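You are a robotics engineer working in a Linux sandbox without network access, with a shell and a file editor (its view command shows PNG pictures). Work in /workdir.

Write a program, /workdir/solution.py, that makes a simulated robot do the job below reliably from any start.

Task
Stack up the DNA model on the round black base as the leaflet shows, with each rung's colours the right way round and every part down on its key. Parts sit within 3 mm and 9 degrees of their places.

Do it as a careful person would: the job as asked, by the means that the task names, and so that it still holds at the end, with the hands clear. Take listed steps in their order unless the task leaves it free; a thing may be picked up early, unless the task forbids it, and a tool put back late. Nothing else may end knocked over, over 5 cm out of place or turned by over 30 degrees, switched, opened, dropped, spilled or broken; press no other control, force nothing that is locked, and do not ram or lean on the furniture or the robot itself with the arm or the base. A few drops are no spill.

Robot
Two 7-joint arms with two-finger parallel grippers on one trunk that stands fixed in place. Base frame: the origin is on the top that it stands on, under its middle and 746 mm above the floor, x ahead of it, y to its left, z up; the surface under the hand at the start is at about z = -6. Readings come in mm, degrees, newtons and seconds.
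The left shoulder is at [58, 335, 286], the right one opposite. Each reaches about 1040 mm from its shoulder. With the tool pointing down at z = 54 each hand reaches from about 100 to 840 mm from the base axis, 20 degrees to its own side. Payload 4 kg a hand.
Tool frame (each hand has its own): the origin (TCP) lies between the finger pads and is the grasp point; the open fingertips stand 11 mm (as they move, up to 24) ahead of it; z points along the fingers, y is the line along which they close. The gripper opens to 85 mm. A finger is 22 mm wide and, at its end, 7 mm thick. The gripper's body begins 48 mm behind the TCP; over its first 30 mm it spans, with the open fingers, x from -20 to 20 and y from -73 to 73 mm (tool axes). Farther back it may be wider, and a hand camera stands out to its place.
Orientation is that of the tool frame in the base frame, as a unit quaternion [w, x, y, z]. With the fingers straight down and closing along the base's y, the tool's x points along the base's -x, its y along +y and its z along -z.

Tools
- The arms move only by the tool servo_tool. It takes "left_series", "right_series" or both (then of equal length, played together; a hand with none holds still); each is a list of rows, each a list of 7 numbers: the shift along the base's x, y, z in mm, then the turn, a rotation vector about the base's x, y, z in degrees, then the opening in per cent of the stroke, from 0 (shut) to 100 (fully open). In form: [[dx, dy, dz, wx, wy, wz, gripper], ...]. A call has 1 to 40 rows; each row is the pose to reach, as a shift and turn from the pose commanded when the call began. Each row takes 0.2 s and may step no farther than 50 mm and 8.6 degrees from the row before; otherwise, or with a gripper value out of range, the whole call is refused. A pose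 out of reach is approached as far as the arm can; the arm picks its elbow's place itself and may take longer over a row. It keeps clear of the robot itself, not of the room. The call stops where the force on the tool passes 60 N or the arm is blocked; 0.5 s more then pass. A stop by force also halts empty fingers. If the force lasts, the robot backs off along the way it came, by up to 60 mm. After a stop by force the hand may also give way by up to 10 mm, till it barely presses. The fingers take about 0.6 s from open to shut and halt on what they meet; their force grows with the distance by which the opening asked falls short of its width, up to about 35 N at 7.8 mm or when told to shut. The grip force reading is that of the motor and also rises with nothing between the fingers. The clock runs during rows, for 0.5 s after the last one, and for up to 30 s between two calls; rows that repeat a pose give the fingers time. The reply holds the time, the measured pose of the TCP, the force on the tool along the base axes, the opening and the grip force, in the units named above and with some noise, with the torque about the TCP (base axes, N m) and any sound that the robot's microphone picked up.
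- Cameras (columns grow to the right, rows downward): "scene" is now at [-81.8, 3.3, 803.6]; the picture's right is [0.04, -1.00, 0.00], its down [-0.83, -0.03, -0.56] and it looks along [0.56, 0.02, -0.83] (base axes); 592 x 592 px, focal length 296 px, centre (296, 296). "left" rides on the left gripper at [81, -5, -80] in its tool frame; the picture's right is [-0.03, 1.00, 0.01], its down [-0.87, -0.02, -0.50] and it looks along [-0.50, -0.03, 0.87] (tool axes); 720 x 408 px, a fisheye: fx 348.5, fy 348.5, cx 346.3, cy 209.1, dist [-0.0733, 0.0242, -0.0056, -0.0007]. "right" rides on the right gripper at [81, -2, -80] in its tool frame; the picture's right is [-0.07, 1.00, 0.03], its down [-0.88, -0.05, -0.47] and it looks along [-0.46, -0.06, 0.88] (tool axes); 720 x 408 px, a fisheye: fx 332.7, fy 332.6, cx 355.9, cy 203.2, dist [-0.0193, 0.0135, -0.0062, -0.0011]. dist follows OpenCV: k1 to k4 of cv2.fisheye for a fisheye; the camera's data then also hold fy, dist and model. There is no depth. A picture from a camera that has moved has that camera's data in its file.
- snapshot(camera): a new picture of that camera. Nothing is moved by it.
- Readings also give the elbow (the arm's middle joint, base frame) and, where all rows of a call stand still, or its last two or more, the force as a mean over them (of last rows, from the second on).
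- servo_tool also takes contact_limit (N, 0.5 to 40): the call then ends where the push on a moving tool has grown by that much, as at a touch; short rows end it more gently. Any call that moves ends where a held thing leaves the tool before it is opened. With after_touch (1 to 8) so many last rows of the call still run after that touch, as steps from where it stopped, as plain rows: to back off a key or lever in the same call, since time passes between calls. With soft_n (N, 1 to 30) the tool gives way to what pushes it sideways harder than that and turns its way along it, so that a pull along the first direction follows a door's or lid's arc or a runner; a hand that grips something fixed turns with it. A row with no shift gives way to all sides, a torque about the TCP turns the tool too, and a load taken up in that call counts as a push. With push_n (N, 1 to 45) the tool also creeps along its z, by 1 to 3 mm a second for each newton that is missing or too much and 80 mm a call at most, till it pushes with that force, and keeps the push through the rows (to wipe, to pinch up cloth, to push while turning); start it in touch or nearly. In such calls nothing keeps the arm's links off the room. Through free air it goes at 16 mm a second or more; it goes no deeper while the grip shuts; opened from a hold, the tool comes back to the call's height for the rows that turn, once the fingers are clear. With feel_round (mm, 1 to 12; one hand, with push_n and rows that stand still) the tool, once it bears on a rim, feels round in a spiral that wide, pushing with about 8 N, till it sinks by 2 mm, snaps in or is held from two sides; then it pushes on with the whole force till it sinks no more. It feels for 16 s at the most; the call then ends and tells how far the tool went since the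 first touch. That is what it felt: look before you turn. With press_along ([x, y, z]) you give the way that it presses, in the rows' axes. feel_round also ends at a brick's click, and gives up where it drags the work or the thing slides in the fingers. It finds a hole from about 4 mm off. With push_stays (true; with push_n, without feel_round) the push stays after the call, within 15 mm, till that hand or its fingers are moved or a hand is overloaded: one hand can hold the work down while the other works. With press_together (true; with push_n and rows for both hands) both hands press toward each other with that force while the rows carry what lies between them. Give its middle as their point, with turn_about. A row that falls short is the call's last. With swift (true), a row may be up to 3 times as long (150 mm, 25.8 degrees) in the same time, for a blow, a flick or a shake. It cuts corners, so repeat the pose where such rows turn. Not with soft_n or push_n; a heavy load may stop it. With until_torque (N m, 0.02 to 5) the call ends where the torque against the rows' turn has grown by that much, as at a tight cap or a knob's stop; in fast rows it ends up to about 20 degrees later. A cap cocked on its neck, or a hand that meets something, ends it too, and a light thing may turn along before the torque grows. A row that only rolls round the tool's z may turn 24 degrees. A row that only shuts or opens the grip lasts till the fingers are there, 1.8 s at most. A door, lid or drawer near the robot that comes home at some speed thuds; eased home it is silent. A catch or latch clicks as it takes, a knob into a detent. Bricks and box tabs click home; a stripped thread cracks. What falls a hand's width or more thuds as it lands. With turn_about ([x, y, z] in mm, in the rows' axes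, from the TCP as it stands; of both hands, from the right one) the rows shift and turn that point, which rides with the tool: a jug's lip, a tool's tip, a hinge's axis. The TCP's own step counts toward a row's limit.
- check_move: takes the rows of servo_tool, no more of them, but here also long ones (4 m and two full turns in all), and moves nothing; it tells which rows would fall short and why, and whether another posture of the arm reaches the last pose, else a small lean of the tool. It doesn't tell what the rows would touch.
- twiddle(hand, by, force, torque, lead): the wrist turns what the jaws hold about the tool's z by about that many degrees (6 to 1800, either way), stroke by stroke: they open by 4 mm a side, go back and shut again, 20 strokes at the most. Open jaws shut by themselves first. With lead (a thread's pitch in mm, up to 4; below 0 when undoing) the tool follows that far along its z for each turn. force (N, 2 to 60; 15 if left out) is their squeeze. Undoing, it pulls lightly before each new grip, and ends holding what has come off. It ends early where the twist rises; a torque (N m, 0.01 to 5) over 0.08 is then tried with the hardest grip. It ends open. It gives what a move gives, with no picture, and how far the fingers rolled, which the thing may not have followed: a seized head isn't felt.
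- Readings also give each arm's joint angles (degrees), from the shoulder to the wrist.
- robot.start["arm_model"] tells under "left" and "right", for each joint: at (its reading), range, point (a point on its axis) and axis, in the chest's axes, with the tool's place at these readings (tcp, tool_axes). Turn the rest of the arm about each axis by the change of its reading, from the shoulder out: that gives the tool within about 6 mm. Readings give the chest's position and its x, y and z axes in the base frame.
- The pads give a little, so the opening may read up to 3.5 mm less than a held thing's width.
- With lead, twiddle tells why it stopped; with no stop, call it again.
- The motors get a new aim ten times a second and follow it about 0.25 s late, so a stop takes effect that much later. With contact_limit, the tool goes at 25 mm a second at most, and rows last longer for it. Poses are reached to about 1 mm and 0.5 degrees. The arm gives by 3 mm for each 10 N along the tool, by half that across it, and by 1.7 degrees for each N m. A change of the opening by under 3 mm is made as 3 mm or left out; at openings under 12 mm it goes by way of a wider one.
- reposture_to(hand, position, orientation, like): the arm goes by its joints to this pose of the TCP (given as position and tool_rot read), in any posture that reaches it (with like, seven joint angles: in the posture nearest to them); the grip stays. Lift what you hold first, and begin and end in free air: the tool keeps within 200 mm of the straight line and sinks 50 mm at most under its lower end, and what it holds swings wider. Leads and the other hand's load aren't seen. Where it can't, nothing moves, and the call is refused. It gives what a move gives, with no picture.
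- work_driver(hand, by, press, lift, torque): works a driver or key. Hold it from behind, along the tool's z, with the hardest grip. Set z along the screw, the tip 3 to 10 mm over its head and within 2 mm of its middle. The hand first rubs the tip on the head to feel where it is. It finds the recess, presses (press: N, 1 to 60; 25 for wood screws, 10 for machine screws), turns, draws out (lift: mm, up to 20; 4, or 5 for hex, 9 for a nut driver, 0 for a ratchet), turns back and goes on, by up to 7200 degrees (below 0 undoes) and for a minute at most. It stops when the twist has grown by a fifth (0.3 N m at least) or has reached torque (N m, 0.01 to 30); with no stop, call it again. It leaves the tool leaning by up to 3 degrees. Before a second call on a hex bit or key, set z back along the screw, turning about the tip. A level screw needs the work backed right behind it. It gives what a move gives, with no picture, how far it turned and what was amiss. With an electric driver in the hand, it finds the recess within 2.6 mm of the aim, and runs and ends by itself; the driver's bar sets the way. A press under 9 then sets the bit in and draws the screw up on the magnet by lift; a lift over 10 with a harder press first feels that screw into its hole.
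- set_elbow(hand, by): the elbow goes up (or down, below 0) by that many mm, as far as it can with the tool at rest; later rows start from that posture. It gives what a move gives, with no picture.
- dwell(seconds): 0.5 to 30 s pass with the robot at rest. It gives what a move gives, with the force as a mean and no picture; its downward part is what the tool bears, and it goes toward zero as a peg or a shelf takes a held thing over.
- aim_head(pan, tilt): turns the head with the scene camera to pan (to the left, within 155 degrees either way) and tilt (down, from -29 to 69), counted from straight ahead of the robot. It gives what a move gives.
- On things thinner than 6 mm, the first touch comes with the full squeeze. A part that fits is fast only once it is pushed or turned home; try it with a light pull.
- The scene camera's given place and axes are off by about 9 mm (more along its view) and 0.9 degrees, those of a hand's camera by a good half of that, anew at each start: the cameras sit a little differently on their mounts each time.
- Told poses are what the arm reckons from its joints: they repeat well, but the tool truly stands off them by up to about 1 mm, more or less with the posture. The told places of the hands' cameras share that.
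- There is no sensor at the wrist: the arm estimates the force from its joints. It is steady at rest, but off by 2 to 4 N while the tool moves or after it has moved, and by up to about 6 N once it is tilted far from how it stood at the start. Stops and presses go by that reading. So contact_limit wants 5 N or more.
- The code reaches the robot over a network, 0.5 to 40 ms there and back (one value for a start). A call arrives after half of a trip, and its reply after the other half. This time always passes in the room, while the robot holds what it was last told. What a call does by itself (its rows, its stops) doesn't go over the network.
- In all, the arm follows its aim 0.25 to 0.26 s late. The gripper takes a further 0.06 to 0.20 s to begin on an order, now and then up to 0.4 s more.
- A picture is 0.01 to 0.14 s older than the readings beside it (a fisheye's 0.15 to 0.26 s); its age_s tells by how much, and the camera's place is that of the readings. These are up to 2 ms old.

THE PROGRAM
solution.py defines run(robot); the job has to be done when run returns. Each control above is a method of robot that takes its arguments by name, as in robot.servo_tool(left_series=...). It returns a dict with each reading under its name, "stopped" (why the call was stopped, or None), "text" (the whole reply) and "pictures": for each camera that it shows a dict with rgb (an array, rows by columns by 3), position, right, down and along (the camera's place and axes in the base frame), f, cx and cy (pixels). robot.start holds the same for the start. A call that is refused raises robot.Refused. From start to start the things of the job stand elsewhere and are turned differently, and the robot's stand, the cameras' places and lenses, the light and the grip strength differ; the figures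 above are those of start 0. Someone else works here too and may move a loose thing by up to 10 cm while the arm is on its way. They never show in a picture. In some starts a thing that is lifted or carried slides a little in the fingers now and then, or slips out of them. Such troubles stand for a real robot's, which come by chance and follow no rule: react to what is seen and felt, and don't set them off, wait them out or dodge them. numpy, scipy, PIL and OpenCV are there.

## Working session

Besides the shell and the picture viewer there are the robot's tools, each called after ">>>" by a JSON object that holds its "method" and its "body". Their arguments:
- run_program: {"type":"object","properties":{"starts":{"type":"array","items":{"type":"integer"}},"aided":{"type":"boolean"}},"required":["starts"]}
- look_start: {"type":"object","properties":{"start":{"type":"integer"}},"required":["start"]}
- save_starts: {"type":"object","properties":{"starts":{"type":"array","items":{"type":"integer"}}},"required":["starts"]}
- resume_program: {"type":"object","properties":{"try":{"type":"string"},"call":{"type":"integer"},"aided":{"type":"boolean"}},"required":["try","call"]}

Start 0 reads:
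time_s: 0.0
left_position: [539.2, 258.7, 239.2]
left_tool_rot: [0.0, 0.0, 1.0, -0.001]
left_force: [0.0, 0.0, 0.0]
left_moment: [0.0, 0.0, 0.0]
left_grip_width: 85.2
left_grip_force: 0.0
left_joint angles: [-25.3, 40.4, -61.6, 82.5, 35.6, 78.0, 142.2]
left_elbow: [299.0, 452.0, 610.1]
right_position: [499.9, -213.7, 293.8]
right_tool_rot: [0.0, 0.001, 1.0, 0.0]
right_force: [0.0, 0.0, 0.0]
right_moment: [0.0, 0.0, 0.0]
right_grip_width: 85.2
right_grip_force: 0.1
right_joint angles: [-17.1, 29.2, -51.7, 81.8, 22.9, 79.9, 144.9]
right_elbow: [250.0, -397.0, 656.1]
chest position: [-0.1, -0.0, 285.9]
chest axes: [[1.0, -0.0004, 0.0], [0.0004, 1.0, 0.0], [0.0, 0.0, 1.0]]
head pan, tilt: [2.4, 55.9]
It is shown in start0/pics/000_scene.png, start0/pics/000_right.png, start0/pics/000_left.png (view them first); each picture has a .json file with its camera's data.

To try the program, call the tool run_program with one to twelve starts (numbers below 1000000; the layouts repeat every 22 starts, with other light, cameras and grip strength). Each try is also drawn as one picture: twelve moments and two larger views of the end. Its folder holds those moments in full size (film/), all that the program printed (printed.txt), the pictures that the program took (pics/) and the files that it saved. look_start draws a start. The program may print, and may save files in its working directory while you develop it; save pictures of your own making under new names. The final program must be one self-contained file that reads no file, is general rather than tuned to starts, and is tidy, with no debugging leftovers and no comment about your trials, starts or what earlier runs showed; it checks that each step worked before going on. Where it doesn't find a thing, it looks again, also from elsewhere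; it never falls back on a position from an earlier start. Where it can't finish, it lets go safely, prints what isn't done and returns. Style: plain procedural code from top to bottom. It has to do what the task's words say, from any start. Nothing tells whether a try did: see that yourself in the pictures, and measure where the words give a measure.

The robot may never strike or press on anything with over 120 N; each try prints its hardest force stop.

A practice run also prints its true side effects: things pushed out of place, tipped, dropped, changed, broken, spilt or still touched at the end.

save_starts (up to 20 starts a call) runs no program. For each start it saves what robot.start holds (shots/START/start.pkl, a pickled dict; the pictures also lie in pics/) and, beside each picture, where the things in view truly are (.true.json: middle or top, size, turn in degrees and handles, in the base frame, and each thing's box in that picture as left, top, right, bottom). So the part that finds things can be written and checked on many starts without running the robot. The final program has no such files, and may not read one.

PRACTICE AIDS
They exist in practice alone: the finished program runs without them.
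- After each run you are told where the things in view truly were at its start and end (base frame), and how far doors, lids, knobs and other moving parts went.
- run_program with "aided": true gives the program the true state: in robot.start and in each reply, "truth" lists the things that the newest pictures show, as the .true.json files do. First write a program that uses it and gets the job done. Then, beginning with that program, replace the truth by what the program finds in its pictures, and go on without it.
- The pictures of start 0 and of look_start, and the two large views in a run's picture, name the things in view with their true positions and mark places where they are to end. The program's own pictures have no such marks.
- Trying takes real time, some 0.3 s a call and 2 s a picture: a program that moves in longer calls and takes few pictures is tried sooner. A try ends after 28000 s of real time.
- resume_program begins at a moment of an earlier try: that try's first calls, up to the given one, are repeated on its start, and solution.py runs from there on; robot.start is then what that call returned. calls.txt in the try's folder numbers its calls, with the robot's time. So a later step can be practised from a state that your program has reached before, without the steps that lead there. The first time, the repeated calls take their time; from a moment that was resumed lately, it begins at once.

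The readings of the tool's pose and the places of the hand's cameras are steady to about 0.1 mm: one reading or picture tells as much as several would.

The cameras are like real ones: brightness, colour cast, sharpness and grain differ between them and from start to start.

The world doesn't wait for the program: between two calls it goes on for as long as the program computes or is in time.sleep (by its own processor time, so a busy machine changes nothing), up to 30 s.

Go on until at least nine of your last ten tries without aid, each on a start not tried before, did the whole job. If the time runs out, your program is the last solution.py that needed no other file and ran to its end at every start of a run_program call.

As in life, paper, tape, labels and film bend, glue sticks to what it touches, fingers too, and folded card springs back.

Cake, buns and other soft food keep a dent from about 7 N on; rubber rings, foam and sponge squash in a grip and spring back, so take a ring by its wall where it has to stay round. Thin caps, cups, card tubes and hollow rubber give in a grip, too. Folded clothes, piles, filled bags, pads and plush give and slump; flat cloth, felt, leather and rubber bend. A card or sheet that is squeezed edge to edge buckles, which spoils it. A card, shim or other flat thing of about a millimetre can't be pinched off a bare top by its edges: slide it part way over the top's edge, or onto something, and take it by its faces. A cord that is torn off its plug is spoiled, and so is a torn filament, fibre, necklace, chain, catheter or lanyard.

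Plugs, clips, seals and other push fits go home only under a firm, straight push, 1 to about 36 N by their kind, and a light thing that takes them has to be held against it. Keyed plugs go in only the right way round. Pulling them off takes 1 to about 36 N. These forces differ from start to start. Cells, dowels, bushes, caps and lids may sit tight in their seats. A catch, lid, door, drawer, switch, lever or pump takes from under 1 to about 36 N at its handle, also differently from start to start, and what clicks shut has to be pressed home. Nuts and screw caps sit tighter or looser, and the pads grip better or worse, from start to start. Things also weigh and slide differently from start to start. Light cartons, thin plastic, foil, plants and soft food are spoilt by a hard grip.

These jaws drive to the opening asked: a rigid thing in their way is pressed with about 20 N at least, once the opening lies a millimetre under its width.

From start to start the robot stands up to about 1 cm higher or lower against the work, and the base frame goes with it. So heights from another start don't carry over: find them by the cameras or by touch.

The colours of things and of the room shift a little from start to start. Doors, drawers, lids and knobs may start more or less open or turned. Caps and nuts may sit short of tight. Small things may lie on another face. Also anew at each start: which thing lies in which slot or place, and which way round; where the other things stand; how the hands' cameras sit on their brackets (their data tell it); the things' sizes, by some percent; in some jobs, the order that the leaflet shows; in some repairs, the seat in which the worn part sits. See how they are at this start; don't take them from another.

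```bash
cd /workdir; ls -laR . | head -50; cat start0/pics/*.json; nproc; free -g; python3 -c "import cv2, scipy, numpy; print(cv2.__version__, scipy.__version__, numpy.__version__)"
```

```text
.:
total 16
drwxr-xr-x  4 agent agent 4096 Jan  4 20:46 .
drwxr-xr-x 22 root  root  4096 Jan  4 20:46 ..
drwxr-xr-x  2 agent agent 4096 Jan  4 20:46 pics
drwxr-xr-x  3 agent agent 4096 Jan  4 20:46 start0

./pics:
total 8
drwxr-xr-x 2 agent agent 4096 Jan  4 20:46 .
drwxr-xr-x 4 agent agent 4096 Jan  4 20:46 ..

./start0:
total 12
drwxr-xr-x 3 agent agent 4096 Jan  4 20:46 .
drwxr-xr-x 4 agent agent 4096 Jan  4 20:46 ..
drwxr-xr-x 2 agent agent 4096 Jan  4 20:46 pics

./start0/pics:
total 1252
drwxr-xr-x 2 agent agent   4096 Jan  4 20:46 .
drwxr-xr-x 3 agent agent   4096 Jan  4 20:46 ..
-rw-r--r-- 1 agent agent    275 Jan  1  1970 000_left.json
-rw-r--r-- 1 agent agent 371301 Jan  1  1970 000_left.png
-rw-r--r-- 1 agent agent    275 Jan  1  1970 000_right.json
-rw-r--r-- 1 agent agent 430876 Jan  1  1970 000_right.png
-rw-r--r-- 1 agent agent    193 Jan  1  1970 000_scene.json
-rw-r--r-- 1 agent agent 450562 Jan  1  1970 000_scene.png
{"position": [458.6, 254.1, 319.2], "right": [0.0341, 0.9993, -0.0144], "down": [0.8686, -0.0225, 0.4951], "along": [0.4944, -0.0293, -0.8687], "f": 348.5, "cx": 346.3, "cy": 209.1, "fy": 348.5, "dist": [-0.0733, 0.0242, -0.0056, -0.0007], "model": "fisheye", "age_s": 0.204}{"position": [419.3, -215.7, 372.7], "right": [0.0749, 0.9966, -0.0356], "down": [0.884, -0.0498, 0.4649], "along": [0.4616, -0.0663, -0.8847], "f": 332.7, "cx": 355.9, "cy": 203.2, "fy": 332.6, "dist": [-0.0193, 0.0135, -0.0062, -0.0011], "model": "fisheye", "age_s": 0.221}{"position": [-81.8, 3.3, 803.6], "right": [0.0406, -0.9992, 0.0], "down": [-0.8277, -0.0336, -0.5601], "along":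 [0.5597, 0.0227, -0.8284], "f": 295.7, "cx": 296.0, "cy": 296.0, "age_s": 0.044}2
               total        used        free      shared  buff/cache   available
Mem:               3           0           3           0           0           3
Swap:              0           0           0
4.12.0 1.16.1 2.3.5
```

View /workdir/start0/pics/000_scene.png

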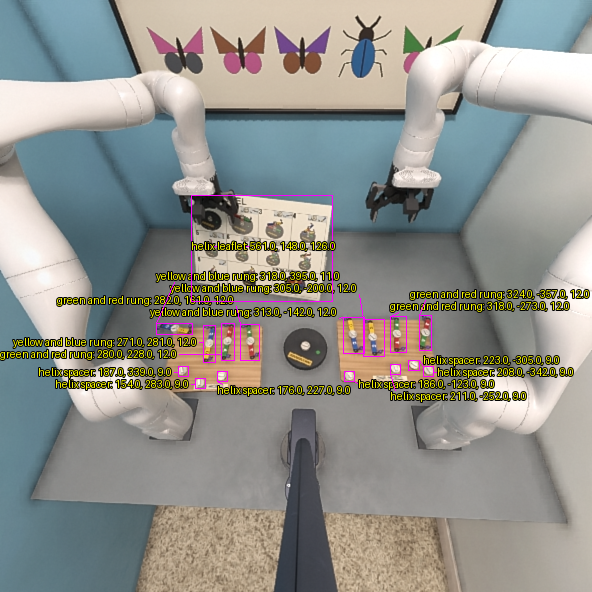

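View /workdir/start0/pics/000_right.png

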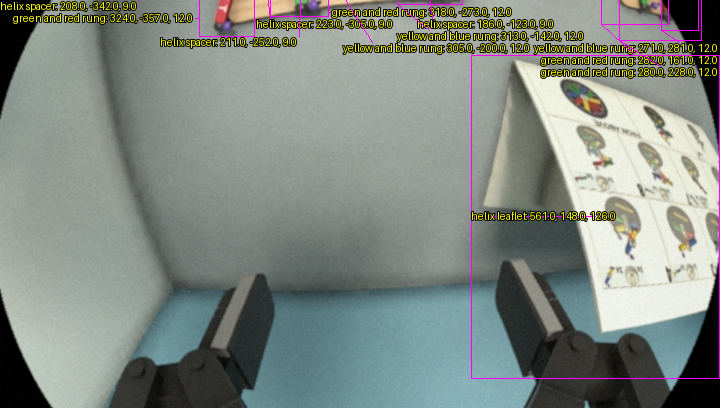

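View /workdir/start0/pics/000_left.png

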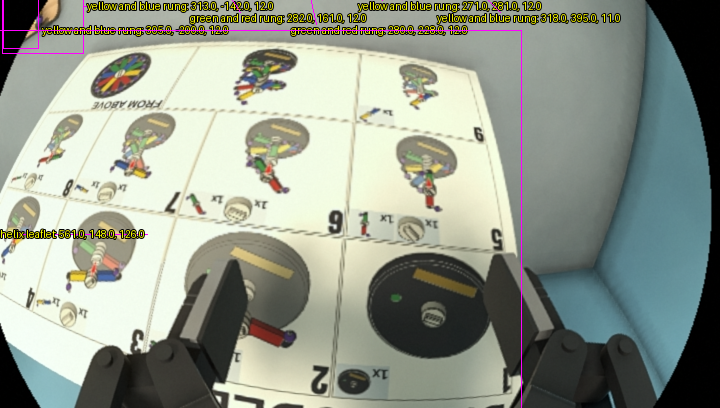

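>>> {"method": "save_starts", "body": {"starts": [0,1,2,3,4,5,6,7,8,9,10,11,12,13,14,15,16,17,18,19]}}

```text
shots/0: start.pkl, pics/000_scene.true.json, pics/000_right.true.json, pics/000_left.true.json
shots/1: start.pkl, pics/000_scene.true.json, pics/000_right.true.json, pics/000_left.true.json
shots/2: start.pkl, pics/000_scene.true.json, pics/000_right.true.json, pics/000_left.true.json
shots/3: start.pkl, pics/000_scene.true.json, pics/000_right.true.json, pics/000_left.true.json
shots/4: start.pkl, pics/000_scene.true.json, pics/000_right.true.json, pics/000_left.true.json
shots/5: start.pkl, pics/000_scene.true.json, pics/000_right.true.json, pics/000_left.true.json
shots/6: start.pkl, pics/000_scene.true.json, pics/000_right.true.json, pics/000_left.true.json
shots/7: start.pkl, pics/000_scene.true.json, pics/000_right.true.json, pics/000_left.true.json
shots/8: start.pkl, pics/000_scene.true.json, pics/000_right.true.json, pics/000_left.true.json
shots/9: start.pkl, pics/000_scene.true.json, pics/000_right.true.json, pics/000_left.true.json
shots/10: start.pkl, pics/000_scene.true.json, pics/000_right.true.json, pics/000_left.true.json
shots/11: start.pkl, pics/000_scene.true.json, pics/000_right.true.json, pics/000_left.true.json
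shots/12: start.pkl, pics/000_scene.true.json, pics/000_right.true.json, pics/000_left.true.json
shots/13: start.pkl, pics/000_scene.true.json, pics/000_right.true.json, pics/000_left.true.json
shots/14: start.pkl, pics/000_scene.true.json, pics/000_right.true.json, pics/000_left.true.json
shots/15: start.pkl, pics/000_scene.true.json, pics/000_right.true.json, pics/000_left.true.json
shots/16: start.pkl, pics/000_scene.true.json, pics/000_right.true.json, pics/000_left.true.json
shots/17: start.pkl, pics/000_scene.true.json, pics/000_right.true.json, pics/000_left.true.json
shots/18: start.pkl, pics/000_scene.true.json, pics/000_right.true.json, pics/000_left.true.json
shots/19: start.pkl, pics/000_scene.true.json, pics/000_right.true.json, pics/000_left.true.json
```

>>> {"method": "look_start", "body": {"start": 1}}

```text
time_s: 0.0
left_position: [383.3, 254.7, 328.1]
left_tool_rot: [0.001, -0.001, 1.0, -0.001]
left_force: [0.0, 0.0, 0.0]
left_moment: [0.0, 0.0, 0.0]
left_grip_width: 85.2
left_grip_force: 0.1
left_joint angles: [130.9, -43.3, 67.8, 100.7, 39.8, 96.7, 115.4]
left_elbow: [253.0, 539.0, 595.7]
right_position: [447.1, -105.3, 316.0]
right_tool_rot: [0.0, -0.002, 1.0, 0.0]
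right_force: [0.0, 0.0, 0.0]
right_moment: [0.0, 0.0, 0.0]
right_grip_width: 85.2
right_grip_force: 0.1
right_joint angles: [9.7, 22.1, -30.4, 80.5, 11.1, 80.4, 140.1]
right_elbow: [213.8, -310.1, 677.1]
chest position: [0.0, 0.0, 285.8]
chest axes: [[1.0, 0.0003, 0.0], [-0.0003, 1.0, 0.0], [0.0, 0.0, 1.0]]
head pan, tilt: [2.8, 66.1]
pictures: runs/002_start1/pics/000_scene.png, runs/002_start1/pics/000_right.png, runs/002_start1/pics/000_left.png
```

```bash
cd /workdir; ls shots/0 shots/0/pics; cat shots/0/pics/000_scene.true.json; python3 -c "
import pickle
s=pickle.load(open('shots/0/start.pkl','rb'))
for k,v in s.items():
    if k=='pictures':
        for c,p in v.items(): print(c,{a:(b if a!='rgb' else b.shape) for a,b in p.items()})
    else: print(k,':',v)
"
```

```text
shots/0:
pics
start.pkl

shots/0/pics:
000_left.json
000_left.png
000_left.true.json
000_right.json
000_right.png
000_right.true.json
000_scene.json
000_scene.png
000_scene.true.json
{"time_s": 0.0, "things": [{"name": "green and red rung", "centre": [318.0, -273.0, 12.0], "size": [114.0, 48.0, 20.0], "yaw": -9.0, "tilt": 0, "foot_top_z": [1.0, 22.0], "box": [390, 316, 406, 352]}, {"name": "helix spacer", "centre": [186.0, -123.0, 9.0], "size": [24.0, 24.0, 16.0], "yaw": 35.0, "tilt": 0, "foot_top_z": [1.0, 17.0], "box": [344, 371, 354, 381]}, {"name": "yellow and blue rung", "centre": [313.0, -142.0, 12.0], "size": [114.0, 48.0, 20.0], "yaw": 6.0, "tilt": 0, "foot_top_z": [1.0, 22.0], "box": [343, 317, 364, 353]}, {"name": "helix spacer", "centre": [223.0, -305.0, 9.0], "size": [24.0, 24.0, 16.0], "yaw": 51.0, "tilt": 0, "foot_top_z": [1.0, 17.0], "box": [408, 360, 419, 370]}, {"name": "yellow and blue rung", "centre": [271.0, 281.0, 12.0], "size": [114.0, 48.0, 20.0], "yaw": 179.0, "tilt": 0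, "foot_top_z": [1.0, 22.0], "box": [203, 325, 215, 362]}, {"name": "helix spacer", "centre": [211.0, -252.0, 9.0], "size": [24.0, 24.0, 16.0], "yaw": 9.0, "tilt": 0, "foot_top_z": [1.0, 17.0], "box": [390, 364, 400, 374]}, {"name": "green and red rung", "centre": [282.0, 161.0, 12.0], "size": [114.0, 48.0, 20.0], "yaw": 12.0, "tilt": 0, "foot_top_z": [1.0, 22.0], "box": [240, 324, 259, 360]}, {"name": "helix spacer", "centre": [208.0, -342.0, 9.0], "size": [24.0, 24.0, 16.0], "yaw": 24.0, "tilt": 0, "foot_top_z": [1.0, 17.0], "box": [423, 366, 433, 376]}, {"name": "green and red rung", "centre": [324.0, -357.0, 12.0], "size": [114.0, 48.0, 20.0], "yaw": 157.0, "tilt": 0, "foot_top_z": [1.0, 22.0], "box": [419, 315, 431, 350]}, {"name": "helix spacer", "centre": [187.0, 339.0, 9.0], "size": [24.0, 24.0, 16.0], "yaw": -157.0, "tilt": 0, "foot_top_z": [1.0, 17.0], "box": [178, 366, 188, 376]}, {"name": "yellow and blue rung", "centre": [305.0, -200.0, 12.0], "size": [114.0, 48.0, 20.0], "yaw": 1.0, "tilt": 0, "foot_top_z": [1.0, 22.0], "box": [363, 319, 384, 356]}, {"name": "helix spacer", "centre": [154.0, 283.0, 9.0], "size": [24.0, 24.0, 16.0], "yaw": -165.0, "tilt": 0, "foot_top_z": [1.0, 17.0], "box": [195, 378, 205, 388]}, {"name": "green and red rung", "centre": [280.0, 228.0, 12.0], "size": [114.0, 48.0, 20.0], "yaw": 176.0, "tilt": 0, "foot_top_z": [1.0, 22.0], "box": [221, 323, 234, 360]}, {"name": "helix spacer", "centre": [176.0, 227.0, 9.0], "size": [24.0, 24.0, 16.0], "yaw": -92.0, "tilt": 0, "foot_top_z": [1.0, 17.0], "box": [217, 371, 227, 381]}, {"name": "yellow and blue rung", "centre": [318.0, 395.0, 11.0], "size": [114.0, 48.0, 20.0], "yaw": -106.0, "tilt": 10, "foot_top_z": [-9.0, 32.0], "box": [156, 323, 192, 334]}, {"name": "helix leaflet", "centre":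 [561.0, 148.0, 126.0], "size": [420.0, 193.0, 265.0], "yaw": -99.0, "tilt": 0, "foot_top_z": [-6.0, 259.0], "box": [191, 195, 332, 301]}]}stopped : None
text : time_s: 0.0
left_position: [539.2, 258.7, 239.2]
left_tool_rot: [0.0, 0.0, 1.0, -0.001]
left_force: [0.0, 0.0, 0.0]
left_moment: [0.0, 0.0, 0.0]
left_grip_width: 85.2
left_grip_force: 0.0
left_joint angles: [-25.3, 40.4, -61.6, 82.5, 35.6, 78.0, 142.2]
left_elbow: [299.0, 452.0, 610.1]
right_position: [499.9, -213.7, 293.8]
right_tool_rot: [0.0, 0.001, 1.0, 0.0]
right_force: [0.0, 0.0, 0.0]
right_moment: [0.0, 0.0, 0.0]
right_grip_width: 85.2
right_grip_force: 0.1
right_joint angles: [-17.1, 29.2, -51.7, 81.8, 22.9, 79.9, 144.9]
right_elbow: [250.0, -397.0, 656.1]
chest position: [-0.1, -0.0, 285.9]
chest axes: [[1.0, -0.0004, 0.0], [0.0004, 1.0, 0.0], [0.0, 0.0, 1.0]]
head pan, tilt: [2.4, 55.9]
time_s : 0.0
left_position : [539.2, 258.7, 239.2]
left_tool_rot : [0.0, 0.0, 1.0, -0.001]
left_force : [0.0, 0.0, 0.0]
left_moment : [0.0, 0.0, 0.0]
left_grip_width : 85.2
left_grip_force : 0.0
left_joint angles : [-25.3, 40.4, -61.6, 82.5, 35.6, 78.0, 142.2]
left_elbow : [299.0, 452.0, 610.1]
right_position : [499.9, -213.7, 293.8]
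right_tool_rot : [0.0, 0.001, 1.0, 0.0]
right_force : [0.0, 0.0, 0.0]
right_moment : [0.0, 0.0, 0.0]
right_grip_width : 85.2
right_grip_force : 0.1
right_joint angles : [-17.1, 29.2, -51.7, 81.8, 22.9, 79.9, 144.9]
right_elbow : [250.0, -397.0, 656.1]
chest position : [-0.1, -0.0, 285.9]
chest axes : [[1.0, -0.0004, 0.0], [0.0004, 1.0, 0.0], [0.0, 0.0, 1.0]]
head pan, tilt : [2.4, 55.9]
scene {'position': array([-81.8,   3.3, 803.6]), 'right': array([ 0.0406, -0.9992,  0.    ]), 'down': array([-0.8277, -0.0336, -0.5601]), 'along': array([ 0.5597,  0.0227, -0.8284]), 'f': 295.7, 'cx': 296.0, 'cy': 296.0, 'age_s': 0.044, 'rgb': (592, 592, 3)}
right {'position': array([ 419.3, -215.7,  372.7]), 'right': array([ 0.0749,  0.9966, -0.0356]), 'down': array([ 0.884 , -0.0498,  0.4649]), 'along': array([ 0.4616, -0.0663, -0.8847]), 'f': 332.7, 'cx': 355.9, 'cy': 203.2, 'fy': 332.6, 'dist': array([-0.0193,  0.0135, -0.0062, -0.0011]), 'model': 'fisheye', 'age_s': 0.221, 'rgb': (408, 720, 3)}
left {'position': array([458.6, 254.1, 319.2]), 'right': array([ 0.0341,  0.9993, -0.0144]), 'down': array([ 0.8686, -0.0225,  0.4951]), 'along': array([ 0.4944, -0.0293, -0.8687]), 'f': 348.5, 'cx': 346.3, 'cy': 209.1, 'fy': 348.5, 'dist': array([-0.0733,  0.0242, -0.0056, -0.0007]), 'model': 'fisheye', 'age_s': 0.204, 'rgb': (408, 720, 3)}
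arm_model : {'left': {'at': [-25.28, 40.38, -61.62, 82.54, 35.58, 78.04, 142.15], 'range': [[-175.0, 175.0], [-126.0, 126.0], [-175.0, 175.0], [2.0, 145.0], [-175.0, 175.0], [-117.0, 117.0], [-175.0, 175.0]], 'point': [[60.0, 330.0, -128.3], [57.7, 334.9, 0.0], [178.2, 398.8, 160.3], [298.9, 452.5, 324.2], [457.5, 323.0, 284.8], [539.3, 259.3, 262.9], [539.2, 259.0, 95.4]], 'axis': [[0.0, 0.0, -1.0], [-0.4271, 0.9042, 0.0], [0.5858, 0.2767, 0.7617], [0.403, 0.716, -0.57], [0.7732, -0.5995, -0.2065], [0.6126, 0.7904, -0.0009], [0.0, -0.0011, -1.0]], 'slides': [False, False, False, False, False, False, False], 'tcp': [539.2, 258.8, -46.6], 'tool_axes': [[-1.0, -0.0012, 0.0], [-0.0012, 1.0, -0.0011], [0.0, -0.0011, -1.0]]}, 'right': {'at': [-17.06, 29.19, -51.74, 81.8, 22.93, 79.95, 144.87], 'range': [[-175.0, 175.0], [-126.0, 126.0], [-175.0, 175.0], [2.0, 145.0], [-175.0, 175.0], [-117.0, 117.0], [-175.0, 175.0]], 'point': [[60.0, -330.0, -128.3], [58.4, -335.1, 0.0], [154.6, -371.3, 183.7], [249.7, -396.4, 369.8], [414.7, -273.4, 335.9], [500.0, -213.4, 317.4], [500.0, -213.3, 149.9]], 'axis': [[0.0, 0.0, 1.0], [0.2934, 0.956, 0.0], [-0.4663, 0.1431, -0.873], [-0.4736, 0.7931, 0.383], [-0.806, -0.5656, 0.1744], [-0.5745, 0.8185, -0.0006], [-0.0005, 0.0004, 1.0]], 'slides': [False, False, False, False, False, False, False], 'tcp': [500.0, -213.4, 7.9], 'tool_axes': [[-1.0, 0.0012, -0.0005], [0.0012, 1.0, -0.0004], [0.0005, -0.0004, -1.0]]}}
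```

View /workdir/runs/002_start1/pics/000_scene.png

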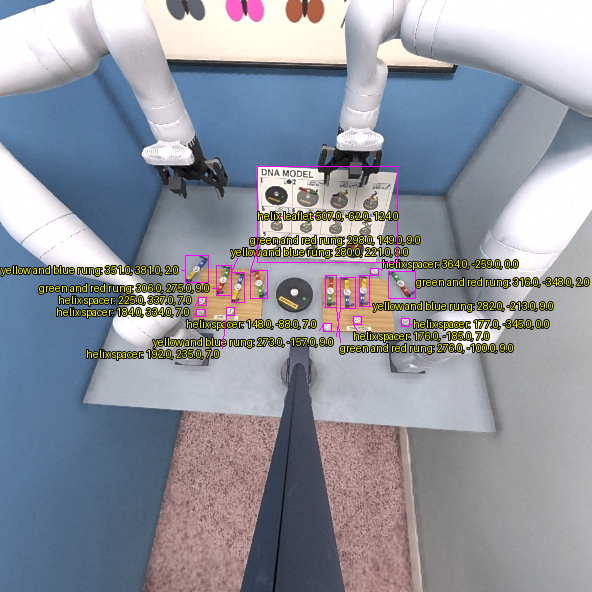

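>>> {"method": "save_starts", "body": {"starts": [20,21,22,23,24,25]}}

```text
shots/20: start.pkl, pics/000_scene.true.json, pics/000_right.true.json, pics/000_left.true.json
shots/21: start.pkl, pics/000_scene.true.json, pics/000_right.true.json, pics/000_left.true.json
shots/22: start.pkl, pics/000_scene.true.json, pics/000_right.true.json, pics/000_left.true.json
shots/23: start.pkl, pics/000_scene.true.json, pics/000_right.true.json, pics/000_left.true.json
shots/24: start.pkl, pics/000_scene.true.json, pics/000_right.true.json, pics/000_left.true.json
shots/25: start.pkl, pics/000_scene.true.json, pics/000_right.true.json, pics/000_left.true.json
```

```bash
cd /workdir; cat > tab.py <<'E'
import json,pickle,glob
for s in range(26):
    T={}
    for c in ['scene','left','right']:
        for t in json.load(open(f'shots/{s}/pics/000_{c}.true.json'))['things']:
            T[(t['name'],tuple(t['centre']))]=t
    st=pickle.load(open(f'shots/{s}/start.pkl','rb'))
    print('==',s,st['left_position'],st['right_position'],st['head pan, tilt'],st['left_joint angles'],st['right_joint angles'])
    for nm in sorted(set(k[0] for k in T)):
        L=[t for k,t in T.items() if k[0]==nm]
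        print('  ',nm[:12],len(L),L[0]['size'],' '.join('(%d,%d,%d|%d%s)'%(*t['centre'],t['yaw'],(' T%d'%t['tilt']) if t['tilt'] else '') for t in L))
E
python3 tab.py
```

```text
== 0 [539.2, 258.7, 239.2] [499.9, -213.7, 293.8] [2.4, 55.9] [-25.3, 40.4, -61.6, 82.5, 35.6, 78.0, 142.2] [-17.1, 29.2, -51.7, 81.8, 22.9, 79.9, 144.9]
   green and re 4 [114.0, 48.0, 20.0] (318,-273,12|-9) (282,161,12|12) (324,-357,12|157) (280,228,12|176)
   helix leafle 1 [420.0, 193.0, 265.0] (561,148,126|-99)
   helix spacer 7 [24.0, 24.0, 16.0] (186,-123,9|35) (223,-305,9|51) (211,-252,9|9) (208,-342,9|24) (187,339,9|-157) (154,283,9|-165) (176,227,9|-92)
   yellow and b 4 [114.0, 48.0, 20.0] (313,-142,12|6) (271,281,12|179) (305,-200,12|1) (318,395,11|-106 T10)
== 1 [383.3, 254.7, 328.1] [447.1, -105.3, 316.0] [2.8, 66.1] [130.9, -43.3, 67.8, 100.7, 39.8, 96.7, 115.4] [9.7, 22.1, -30.4, 80.5, 11.1, 80.4, 140.1]
   green and re 4 [114.0, 47.0, 20.0] (306,275,9|-14) (298,149,9|-166) (316,-348,2|26) (276,-100,9|174)
   helix leafle 1 [420.0, 193.0, 265.0] (507,-62,124|-92)
   helix spacer 7 [24.0, 24.0, 16.0] (148,-88,7|154) (364,-259,0|27) (177,-345,0|119) (176,-185,7|116) (184,334,7|59) (225,337,7|-176) (192,235,7|171)
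   yellow and b 4 [114.0, 47.0, 20.0] (282,-213,9|-11) (280,221,9|169) (273,-157,9|-1) (351,381,2|150)
== 2 [448.8, 99.3, 284.7] [456.3, -295.4, 266.0] [5.4, 68.8] [9.4, 24.1, -31.8, 84.0, 12.9, 75.6, 137.8] [-37.7, 25.8, -61.7, 95.9, 23.7, 72.6, 151.1]
   green and re 4 [117.0, 49.0, 21.0] (265,-251,11|174) (276,-115,11|-171) (278,-55,11|-12) (264,-178,11|-6)
   helix leafle 1 [420.0, 193.0, 265.0] (571,93,126|-89)
   helix spacer 7 [25.0, 25.0, 16.0] (158,-45,9|-45) (378,-116,1|-175) (151,-297,1|-131) (172,-229,9|-168) (205,414,9|-113) (182,326,9|73) (257,419,9|117)
   yellow and b 4 [117.0, 49.0, 21.0] (280,186,11|-5) (268,255,11|163) (283,332,11|-177) (404,434,3|105)
== 3 [421.8, 449.0, 283.4] [374.1, -41.0, 307.1] [13.3, 61.6] [32.5, 19.3, 68.4, 99.4, -18.6, 74.2, -140.0] [36.4, 17.0, -8.3, 86.4, 2.5, 76.7, 135.2]
   green and re 4 [116.0, 48.0, 21.0] (309,-109,16|-177) (290,321,16|-5) (352,-246,8|173) (312,17,16|-178)
   helix spacer 7 [25.0, 25.0, 16.0] (215,10,14|-10) (204,-69,14|-150) (210,-180,14|-60) (257,-237,6|79) (386,274,6|161) (184,502,6|14) (205,319,14|125)
   right helix  1 [247.0, 218.0, 8.0] (266,-89,2|-87)
   yellow and b 4 [116.0, 48.0, 21.0] (278,267,16|-12) (319,-42,16|10) (275,396,16|151) (388,464,13|-179 T6)
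== 4 [364.6, 510.2, 347.2] [371.6, 58.8, 306.4] [2.8, 64.6] [-4.2, 5.7, 30.1, 93.7, -3.0, 81.3, -145.4] [53.7, 26.3, 4.4, 72.3, -2.0, 81.4, 130.5]
   green and re 4 [115.0, 48.0, 21.0] (306,265,15|-10) (313,162,15|-6) (301,-340,13|-72 T8) (303,366,15|-17)
   helix leafle 1 [420.0, 193.0, 265.0] (566,110,130|-97)
   helix spacer 7 [24.0, 24.0, 16.0] (183,-118,13|100) (194,-163,13|107) (191,-214,13|-126) (190,-313,13|-13) (200,331,13|-32) (222,264,13|-155) (222,224,13|-88)
   yellow and b 4 [115.0, 48.0, 21.0] (311,-236,15|-167) (304,-92,15|11) (294,-180,15|177) (307,208,15|-5)
== 5 [480.0, 403.4, 263.3] [375.3, -22.5, 277.6] [3.7, 65.5] [31.0, 25.9, 60.7, 94.0, -23.3, 74.0, -146.1] [41.4, 19.7, -3.8, 88.0, 1.4, 72.4, 134.8]
   green and re 4 [110.0, 46.0, 20.0] (257,298,11|-1) (318,-107,11|-179) (310,-163,11|167) (291,251,11|-179)
   helix leafle 1 [420.0, 193.0, 265.0] (560,-5,127|-87)
   helix spacer 7 [23.0, 23.0, 15.0] (158,-58,2|-98) (224,-206,9|177) (210,-325,2|-68) (185,-284,9|156) (164,303,9|132) (386,324,2|-71) (184,241,9|-62)
   yellow and b 4 [110.0, 46.0, 20.0] (287,202,11|-4) (302,-217,11|176) (292,-265,11|-6) (338,421,4|-45)
== 6 [469.2, 274.7, 314.0] [450.9, -85.8, 318.6] [8.8, 68.1] [-32.2, 24.2, -59.2, 86.9, 21.0, 80.6, 151.9] [18.2, 22.6, -21.0, 77.6, 8.0, 81.4, 141.3]
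   green and re 4 [124.0, 52.0, 22.0] (277,-77,13|178) (336,243,13|1) (345,-237,5|-170) (288,-139,13|4)
   helix leafle 1 [420.0, 193.0, 265.0] (576,-11,126|-85)
   helix spacer 7 [26.0, 26.0, 17.0] (149,-11,11|157) (232,-209,11|174) (190,-157,11|-11) (177,-196,11|173) (239,420,11|-151) (230,359,11|-73) (212,317,11|176)
   yellow and b 4 [124.0, 52.0, 22.0] (269,-3,13|179) (331,307,13|177) (345,371,13|-166) (439,454,9|-171 T6)
== 7 [413.4, 444.1, 274.0] [376.0, -4.1, 287.5] [9.4, 64.5] [34.6, 18.4, 69.3, 102.3, -18.2, 71.9, -140.5] [45.5, 21.0, -0.4, 84.0, 0.2, 75.0, 134.1]
   green and re 4 [109.0, 46.0, 20.0] (310,262,18|-175) (321,-194,18|-156) (343,-57,18|-28) (308,401,18|-20)
   helix leafle 1 [420.0, 193.0, 265.0] (559,111,132|-76)
   helix spacer 7 [23.0, 23.0, 15.0] (195,-64,16|-119) (233,-126,16|79) (223,-163,16|108) (197,-257,16|92) (192,326,16|-105) (211,453,7|-94) (217,273,16|130)
   yellow and b 4 [109.0, 46.0, 20.0] (337,-253,18|-179) (301,313,18|180) (328,-120,18|-2) (269,201,18|-31)
== 8 [476.2, 261.9, 258.2] [486.9, -240.8, 305.3] [5.1, 59.7] [-26.4, 26.7, -52.9, 92.7, 22.2, 71.8, 149.4] [-27.5, 30.8, -64.7, 83.7, 27.7, 83.0, 142.7]
   green and re 4 [114.0, 48.0, 20.0] (367,-205,11|-1) (332,-280,11|0) (346,-328,7|-139 T7) (367,253,11|-19)
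   helix spacer 7 [24.0, 24.0, 16.0] (249,-60,6|178 T30) (230,318,9|-150) (269,238,9|-26) (459,-147,1|-141) (245,-95,9|93) (468,203,1|-103) (248,-273,9|-64)
   right helix  1 [234.0, 225.0, 8.0] (316,282,-3|-92)
   yellow and b 4 [114.0, 48.0, 20.0] (375,354,11|-10) (375,-139,11|170) (356,310,11|-10) (455,416,4|2)
== 9 [372.3, 565.1, 343.1] [375.1, 22.2, 266.1] [11.5, 56.6] [-17.5, 11.1, 24.6, 88.1, -4.6, 81.8, -137.7] [47.2, 24.2, -1.2, 83.2, 0.6, 72.6, 131.6]
   green and re 4 [113.0, 47.0, 20.0] (272,-124,12|-174) (287,-194,12|2) (300,360,12|-2) (293,424,12|-7)
   helix leafle 1 [420.0, 193.0, 265.0] (578,80,126|-109)
   helix spacer 7 [24.0, 24.0, 16.0] (120,-168,1|-75) (167,352,10|140) (183,312,10|-100) (193,242,10|3) (228,496,1|36) (183,-63,10|-110) (270,17,10|58)
   yellow and b 4 [113.0, 47.0, 20.0] (279,237,12|-23) (252,-44,12|-29) (303,284,12|-14) (369,488,3|174)
== 10 [398.6, 470.1, 343.2] [375.6, 17.5, 233.4] [-2.9, 61.0] [-0.2, 7.6, 26.3, 92.3, -3.5, 80.9, -153.0] [47.8, 25.3, 0.4, 87.7, -0.2, 66.9, 132.7]
   green and re 4 [112.0, 47.0, 20.0] (295,229,10|-177) (271,360,10|2) (371,-329,9|143 T9) (300,-115,10|1)
   helix base 1 [125.0, 125.0, 35.0] (274,29,10|-43)
   helix spacer 7 [24.0, 24.0, 16.0] (148,-89,0|47) (207,-155,8|-167) (208,-236,8|-125) (217,-300,8|170) (179,330,8|21) (182,279,8|-15) (163,239,8|28)
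   yellow and b 4 [112.0, 47.0, 20.0] (305,-238,10|-176) (296,301,10|-1) (304,-187,10|7) (302,173,10|-2)
== 11 [389.3, 436.4, 345.1] [372.4, 55.7, 322.8] [8.4, 68.4] [3.5, 4.5, 23.8, 95.1, -1.8, 80.7, -159.3] [51.1, 25.8, 0.4, 70.1, -0.2, 84.1, 129.2]
   green and re 4 [119.0, 49.0, 21.0] (281,396,15|1) (304,315,15|-8) (310,467,15|-37) (261,-76,15|-170)
   helix leafle 1 [420.0, 193.0, 265.0] (547,-42,129|-108)
   helix spacer 7 [25.0, 25.0, 17.0] (145,-22,13|149) (359,-98,5|105) (112,-153,13|-107) (209,-243,13|139) (208,433,13|-80) (175,392,13|-160) (186,294,13|54)
   yellow and b 4 [119.0, 49.0, 21.0] (253,-169,15|8) (290,256,15|167) (255,-7,15|-9) (247,-271,12|-116 T7)
== 12 [543.3, 15.1, 332.1] [389.1, -379.3, 308.0] [-0.5, 62.7] [29.6, 39.2, -8.6, 45.8, 5.5, 95.2, 144.2] [-130.7, -43.2, -69.2, 100.6, -40.0, 96.1, -117.0]
   green and re 4 [111.0, 46.0, 20.0] (251,-228,17|-173) (243,-107,17|166) (279,-368,13|79 T5) (256,276,17|-17)
   helix leafle 1 [420.0, 193.0, 265.0] (626,-36,132|-80)
   helix spacer 7 [24.0, 24.0, 15.0] (365,157,15|70) (412,-303,7|-75) (340,296,15|-119) (205,-357,7|-110) (337,-311,15|67) (428,226,7|-49) (334,-205,15|131)
   yellow and b 4 [111.0, 46.0, 20.0] (256,168,17|-19) (249,-175,17|14) (259,227,17|166) (358,374,16|-138 T11)
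== 13 [430.3, 161.3, 345.5] [432.1, -157.5, 293.7] [2.3, 62.3] [-0.1, 15.9, -33.0, 83.5, 8.6, 83.2, 147.0] [-4.2, 19.4, -39.7, 90.4, 12.6, 74.9, 142.8]
   green and re 4 [120.0, 50.0, 21.0] (283,-243,14|-8) (287,166,14|164) (365,-331,11|-9 T5) (291,-193,14|-10)
   helix leafle 1 [420.0, 193.0, 265.0] (595,35,129|-79)
   helix spacer 7 [26.0, 26.0, 17.0] (181,-97,12|36) (210,-160,12|-160) (192,-221,12|-51) (162,-301,12|-16) (219,356,12|91) (285,365,12|84) (421,186,4|-26)
   yellow and b 4 [120.0, 50.0, 21.0] (309,-96,14|-7) (302,294,14|-12) (295,228,14|-9) (361,373,14|-127)
== 14 [446.3, 529.3, 240.7] [375.8, 1.9, 250.2] [14.3, 64.8] [-1.1, 22.8, 37.3, 94.7, -14.8, 67.5, -138.0] [45.1, 23.2, -1.7, 88.0, 0.7, 68.9, 133.2]
   green and re 4 [116.0, 48.0, 21.0] (302,346,14|-5) (287,280,14|158) (278,-139,14|179) (292,-22,14|-24)
   helix leafle 1 [420.0, 193.0, 265.0] (588,113,127|-87)
   helix spacer 7 [25.0, 25.0, 16.0] (127,-15,3|52) (196,-65,11|-108) (171,-153,11|-82) (155,-244,8|-95 T31) (224,418,11|50) (184,338,11|-149) (205,287,11|-78)
   yellow and b 4 [116.0, 48.0, 21.0] (274,-86,14|176) (282,217,14|-2) (256,-220,14|-170) (343,449,10|39 T10)
== 15 [424.4, 339.0, 306.1] [375.9, -16.6, 300.5] [5.0, 63.5] [-127.9, -43.5, -74.7, 95.9, -41.9, 96.1, -126.8] [42.8, 19.4, -2.5, 84.0, 0.9, 76.6, 134.6]
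   green and re 4 [113.0, 47.0, 20.0] (285,304,11|180) (299,176,11|3) (303,-129,11|178) (310,-243,11|2)
   helix leafle 1 [420.0, 193.0, 265.0] (556,-98,125|-95)
   helix spacer 7 [24.0, 24.0, 16.0] (204,-118,9|133) (198,-191,9|13) (401,-186,1|-78) (177,-277,9|93) (152,382,9|-76) (163,312,9|95) (426,318,1|-122)
   yellow and b 4 [113.0, 47.0, 20.0] (287,-340,11|151) (286,239,11|3) (299,-183,11|-17) (304,394,11|-146)
== 16 [504.7, 494.0, 303.1] [375.8, -19.6, 254.9] [2.8, 63.6] [2.2, 25.1, 35.6, 78.9, -14.5, 80.6, -146.9] [41.0, 21.1, -4.6, 90.4, 1.8, 68.6, 134.0]
   green and re 4 [122.0, 51.0, 22.0] (300,285,13|178) (291,227,13|162) (301,-84,13|168) (304,-215,13|-16)
   helix leafle 1 [420.0, 193.0, 265.0] (605,-78,127|-98)
   helix spacer 7 [26.0, 26.0, 17.0] (204,-89,10|-50) (194,-134,10|143) (395,-214,3|-119) (166,-264,10|21) (317,353,10|-173) (449,228,3|-136) (183,223,10|-105)
   yellow and b 4 [122.0, 51.0, 22.0] (283,-277,13|-22) (261,177,13|-14) (303,-152,13|179) (391,375,10|-85 T6)
== 17 [412.4, 562.5, 266.4] [375.1, 20.4, 337.3] [16.3, 68.8] [-14.0, 18.3, 26.5, 93.7, -8.6, 70.0, -137.7] [47.6, 22.1, -0.3, 73.1, 0.0, 84.7, 132.1]
   green and re 4 [122.0, 51.0, 22.0] (327,391,11|1) (283,-59,11|-19) (266,-125,11|-173) (303,11,11|-16)
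   helix leafle 1 [420.0, 193.0, 265.0] (584,144,124|-104)
   helix spacer 7 [26.0, 26.0, 17.0] (204,25,9|-167) (189,-24,9|-41) (149,-118,9|62) (151,-245,0|-109) (186,444,9|-23) (191,366,9|-88) (225,327,9|-125)
   yellow and b 4 [122.0, 51.0, 22.0] (345,276,11|-161) (330,329,11|-158) (243,-187,11|-1) (403,480,3|-81)
== 18 [446.8, 109.2, 272.1] [485.3, -243.7, 246.1] [0.7, 61.2] [6.8, 24.0, -33.8, 87.0, 13.7, 73.1, 137.8] [-23.3, 29.4, -53.0, 91.9, 24.4, 71.0, 145.9]
   green and re 4 [115.0, 48.0, 20.0] (324,-182,8|-161) (339,173,8|-3) (502,-376,0|0) (340,-240,8|12)
   helix leafle 1 [420.0, 193.0, 265.0] (596,-99,123|-87)
   helix spacer 7 [24.0, 24.0, 16.0] (203,-211,5|-158) (237,-276,6|-118) (253,-329,6|39) (352,-367,6|51) (263,343,-2|-31) (439,182,-2|-64) (219,124,5|34)
   yellow and b 4 [115.0, 48.0, 20.0] (350,-304,8|34) (312,290,8|0) (342,239,8|-167) (346,114,8|-4)
== 19 [413.4, 552.1, 300.9] [376.0, 10.9, 286.7] [18.8, 68.8] [-9.2, 16.5, 31.0, 90.1, -8.7, 75.8, -138.6] [47.0, 22.3, 0.1, 82.2, -0.1, 75.4, 133.1]
   green and re 4 [123.0, 51.0, 22.0] (316,379,13|177) (332,298,13|2) (361,-186,11|-25 T15) (322,-17,13|180)
   helix spacer 7 [26.0, 26.0, 17.0] (201,46,10|-44) (204,-25,10|-58) (229,-95,10|-107) (202,-202,6|23 T25) (169,469,10|-11) (225,411,10|-133) (204,373,10|-84)
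   right helix  1 [250.0, 211.0, 8.0] (277,-63,-3|-86)
   yellow and b 4 [123.0, 51.0, 22.0] (306,440,13|-173) (334,37,13|-180) (316,-92,13|180) (281,502,13|-6)
== 20 [474.3, 569.8, 248.8] [371.1, 61.5, 249.5] [4.0, 65.3] [-11.3, 27.1, 29.5, 84.9, -13.7, 71.6, -137.6] [52.9, 28.5, 2.5, 79.4, -1.2, 72.2, 129.6]
   green and re 4 [111.0, 46.0, 20.0] (329,328,13|9) (305,268,13|177) (310,-276,11|116 T8) (300,-20,13|172)
   helix leafle 1 [420.0, 193.0, 265.0] (544,34,128|-90)
   helix spacer 7 [24.0, 24.0, 15.0] (216,-4,11|23) (194,-78,11|146) (207,-206,11|-163) (161,-174,11|28) (253,401,11|89) (207,339,11|-6) (229,295,11|-72)
   yellow and b 4 [111.0, 46.0, 20.0] (340,402,13|175) (300,199,13|-164) (292,-98,13|0) (244,-160,13|-3)
== 21 [410.5, 630.4, 277.4] [376.2, 1.2, 240.3] [13.1, 63.5] [-22.1, 23.3, 27.8, 84.7, -11.1, 74.8, -129.0] [46.5, 23.5, 0.5, 89.3, -0.2, 67.2, 134.0]
   green and re 4 [118.0, 49.0, 21.0] (276,367,17|7) (302,319,17|6) (372,-240,13|165 T14) (279,-106,17|9)
   helix base 1 [132.0, 132.0, 37.0] (220,97,16|-72)
   helix spacer 7 [25.0, 25.0, 16.0] (183,-33,15|-174) (188,-93,15|-112) (185,-165,15|3) (196,-216,15|106) (162,433,15|-160) (194,382,15|45) (173,304,15|-175)
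   yellow and b 4 [118.0, 49.0, 21.0] (275,-21,17|-164) (286,247,17|-174) (311,426,17|5) (271,-160,17|12)
== 22 [409.6, 209.6, 319.8] [426.0, -173.8, 281.4] [1.6, 58.7] [-34.9, 25.3, -78.4, 93.1, 25.0, 82.3, 134.0] [-12.0, 20.0, -47.8, 94.1, 15.4, 72.7, 141.3]
   green and re 4 [114.0, 48.0, 20.0] (318,-273,12|-9) (282,161,12|13) (324,-357,12|157) (280,228,12|176)
   helix leafle 1 [420.0, 193.0, 265.0] (561,149,126|-99)
   helix spacer 7 [24.0, 24.0, 16.0] (186,-123,9|35) (223,-305,9|51) (211,-252,9|9) (208,-342,9|24) (187,339,9|-157) (154,283,9|-165) (176,227,9|-92)
   yellow and b 4 [114.0, 48.0, 20.0] (313,-142,12|6) (271,281,12|179) (305,-200,12|1) (318,395,11|-106 T10)
== 23 [513.6, 391.4, 309.0] [365.1, -89.3, 337.3] [7.9, 63.7] [15.4, 22.5, 35.1, 81.3, -12.9, 80.2, -160.2] [26.1, 11.5, -15.1, 88.4, 3.1, 80.5, 138.6]
   green and re 4 [114.0, 47.0, 20.0] (306,275,9|-14) (298,149,9|-166) (316,-348,2|26) (276,-100,9|174)
   helix leafle 1 [420.0, 193.0, 265.0] (507,-62,124|-92)
   helix spacer 7 [24.0, 24.0, 16.0] (148,-88,7|154) (364,-259,0|27) (177,-345,0|119) (176,-185,7|116) (184,334,7|59) (225,337,7|-176) (192,235,7|171)
   yellow and b 4 [114.0, 47.0, 20.0] (282,-213,9|-11) (280,221,9|169) (273,-157,9|-1) (351,381,2|150)
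== 24 [425.0, 175.0, 336.2] [420.6, -185.6, 331.4] [5.3, 64.7] [-3.3, 14.7, -34.3, 86.8, 8.3, 81.0, 148.7] [-9.7, 14.8, -40.8, 88.7, 9.8, 80.2, 148.1]
   green and re 4 [117.0, 49.0, 21.0] (265,-251,11|174) (276,-115,11|-171) (278,-55,11|-12) (264,-178,11|-6)
   helix leafle 1 [420.0, 193.0, 265.0] (571,93,126|-89)
   helix spacer 7 [25.0, 25.0, 16.0] (158,-45,9|-45) (378,-116,1|-175) (151,-297,1|-131) (172,-229,9|-168) (205,414,9|-113) (182,326,9|73) (257,419,9|117)
   yellow and b 4 [117.0, 49.0, 21.0] (280,186,11|-5) (268,255,11|163) (283,332,11|-177) (404,434,3|105)
== 25 [370.9, 272.5, 324.4] [373.8, -39.7, 334.7] [11.3, 68.4] [117.5, -30.6, 73.9, 103.6, 29.4, 86.2, 131.8] [36.7, 16.4, -8.1, 82.1, 2.3, 81.6, 135.3]
   green and re 4 [116.0, 48.0, 21.0] (309,-110,16|-177) (290,321,16|-5) (353,-239,8|161) (312,17,16|-178)
   helix leafle 1 [420.0, 193.0, 265.0] (570,183,130|-87)
   helix spacer 7 [25.0, 25.0, 16.0] (215,10,14|-10) (204,-69,14|-150) (210,-180,14|-60) (257,-237,6|79) (386,274,6|161) (184,502,6|14) (205,319,14|125)
   yellow and b 4 [116.0, 48.0, 21.0] (278,267,16|-12) (319,-42,16|10) (275,396,16|151) (388,464,13|-179 T6)
```

```bash
cd /workdir; mkdir -p v; python3 -c "
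import pickle,cv2,numpy as np
ims=[]
for s in range(12):
    st=pickle.load(open(f'shots/{s}/start.pkl','rb'))
    ims.append(st['pictures']['scene']['rgb'][100:480,60:540,::-1])
cv2.imwrite('v/a.png',np.vstack([np.hstack(ims[i*4:i*4+4]) for i in range(3)]))
"
```

```text
(no output)
```

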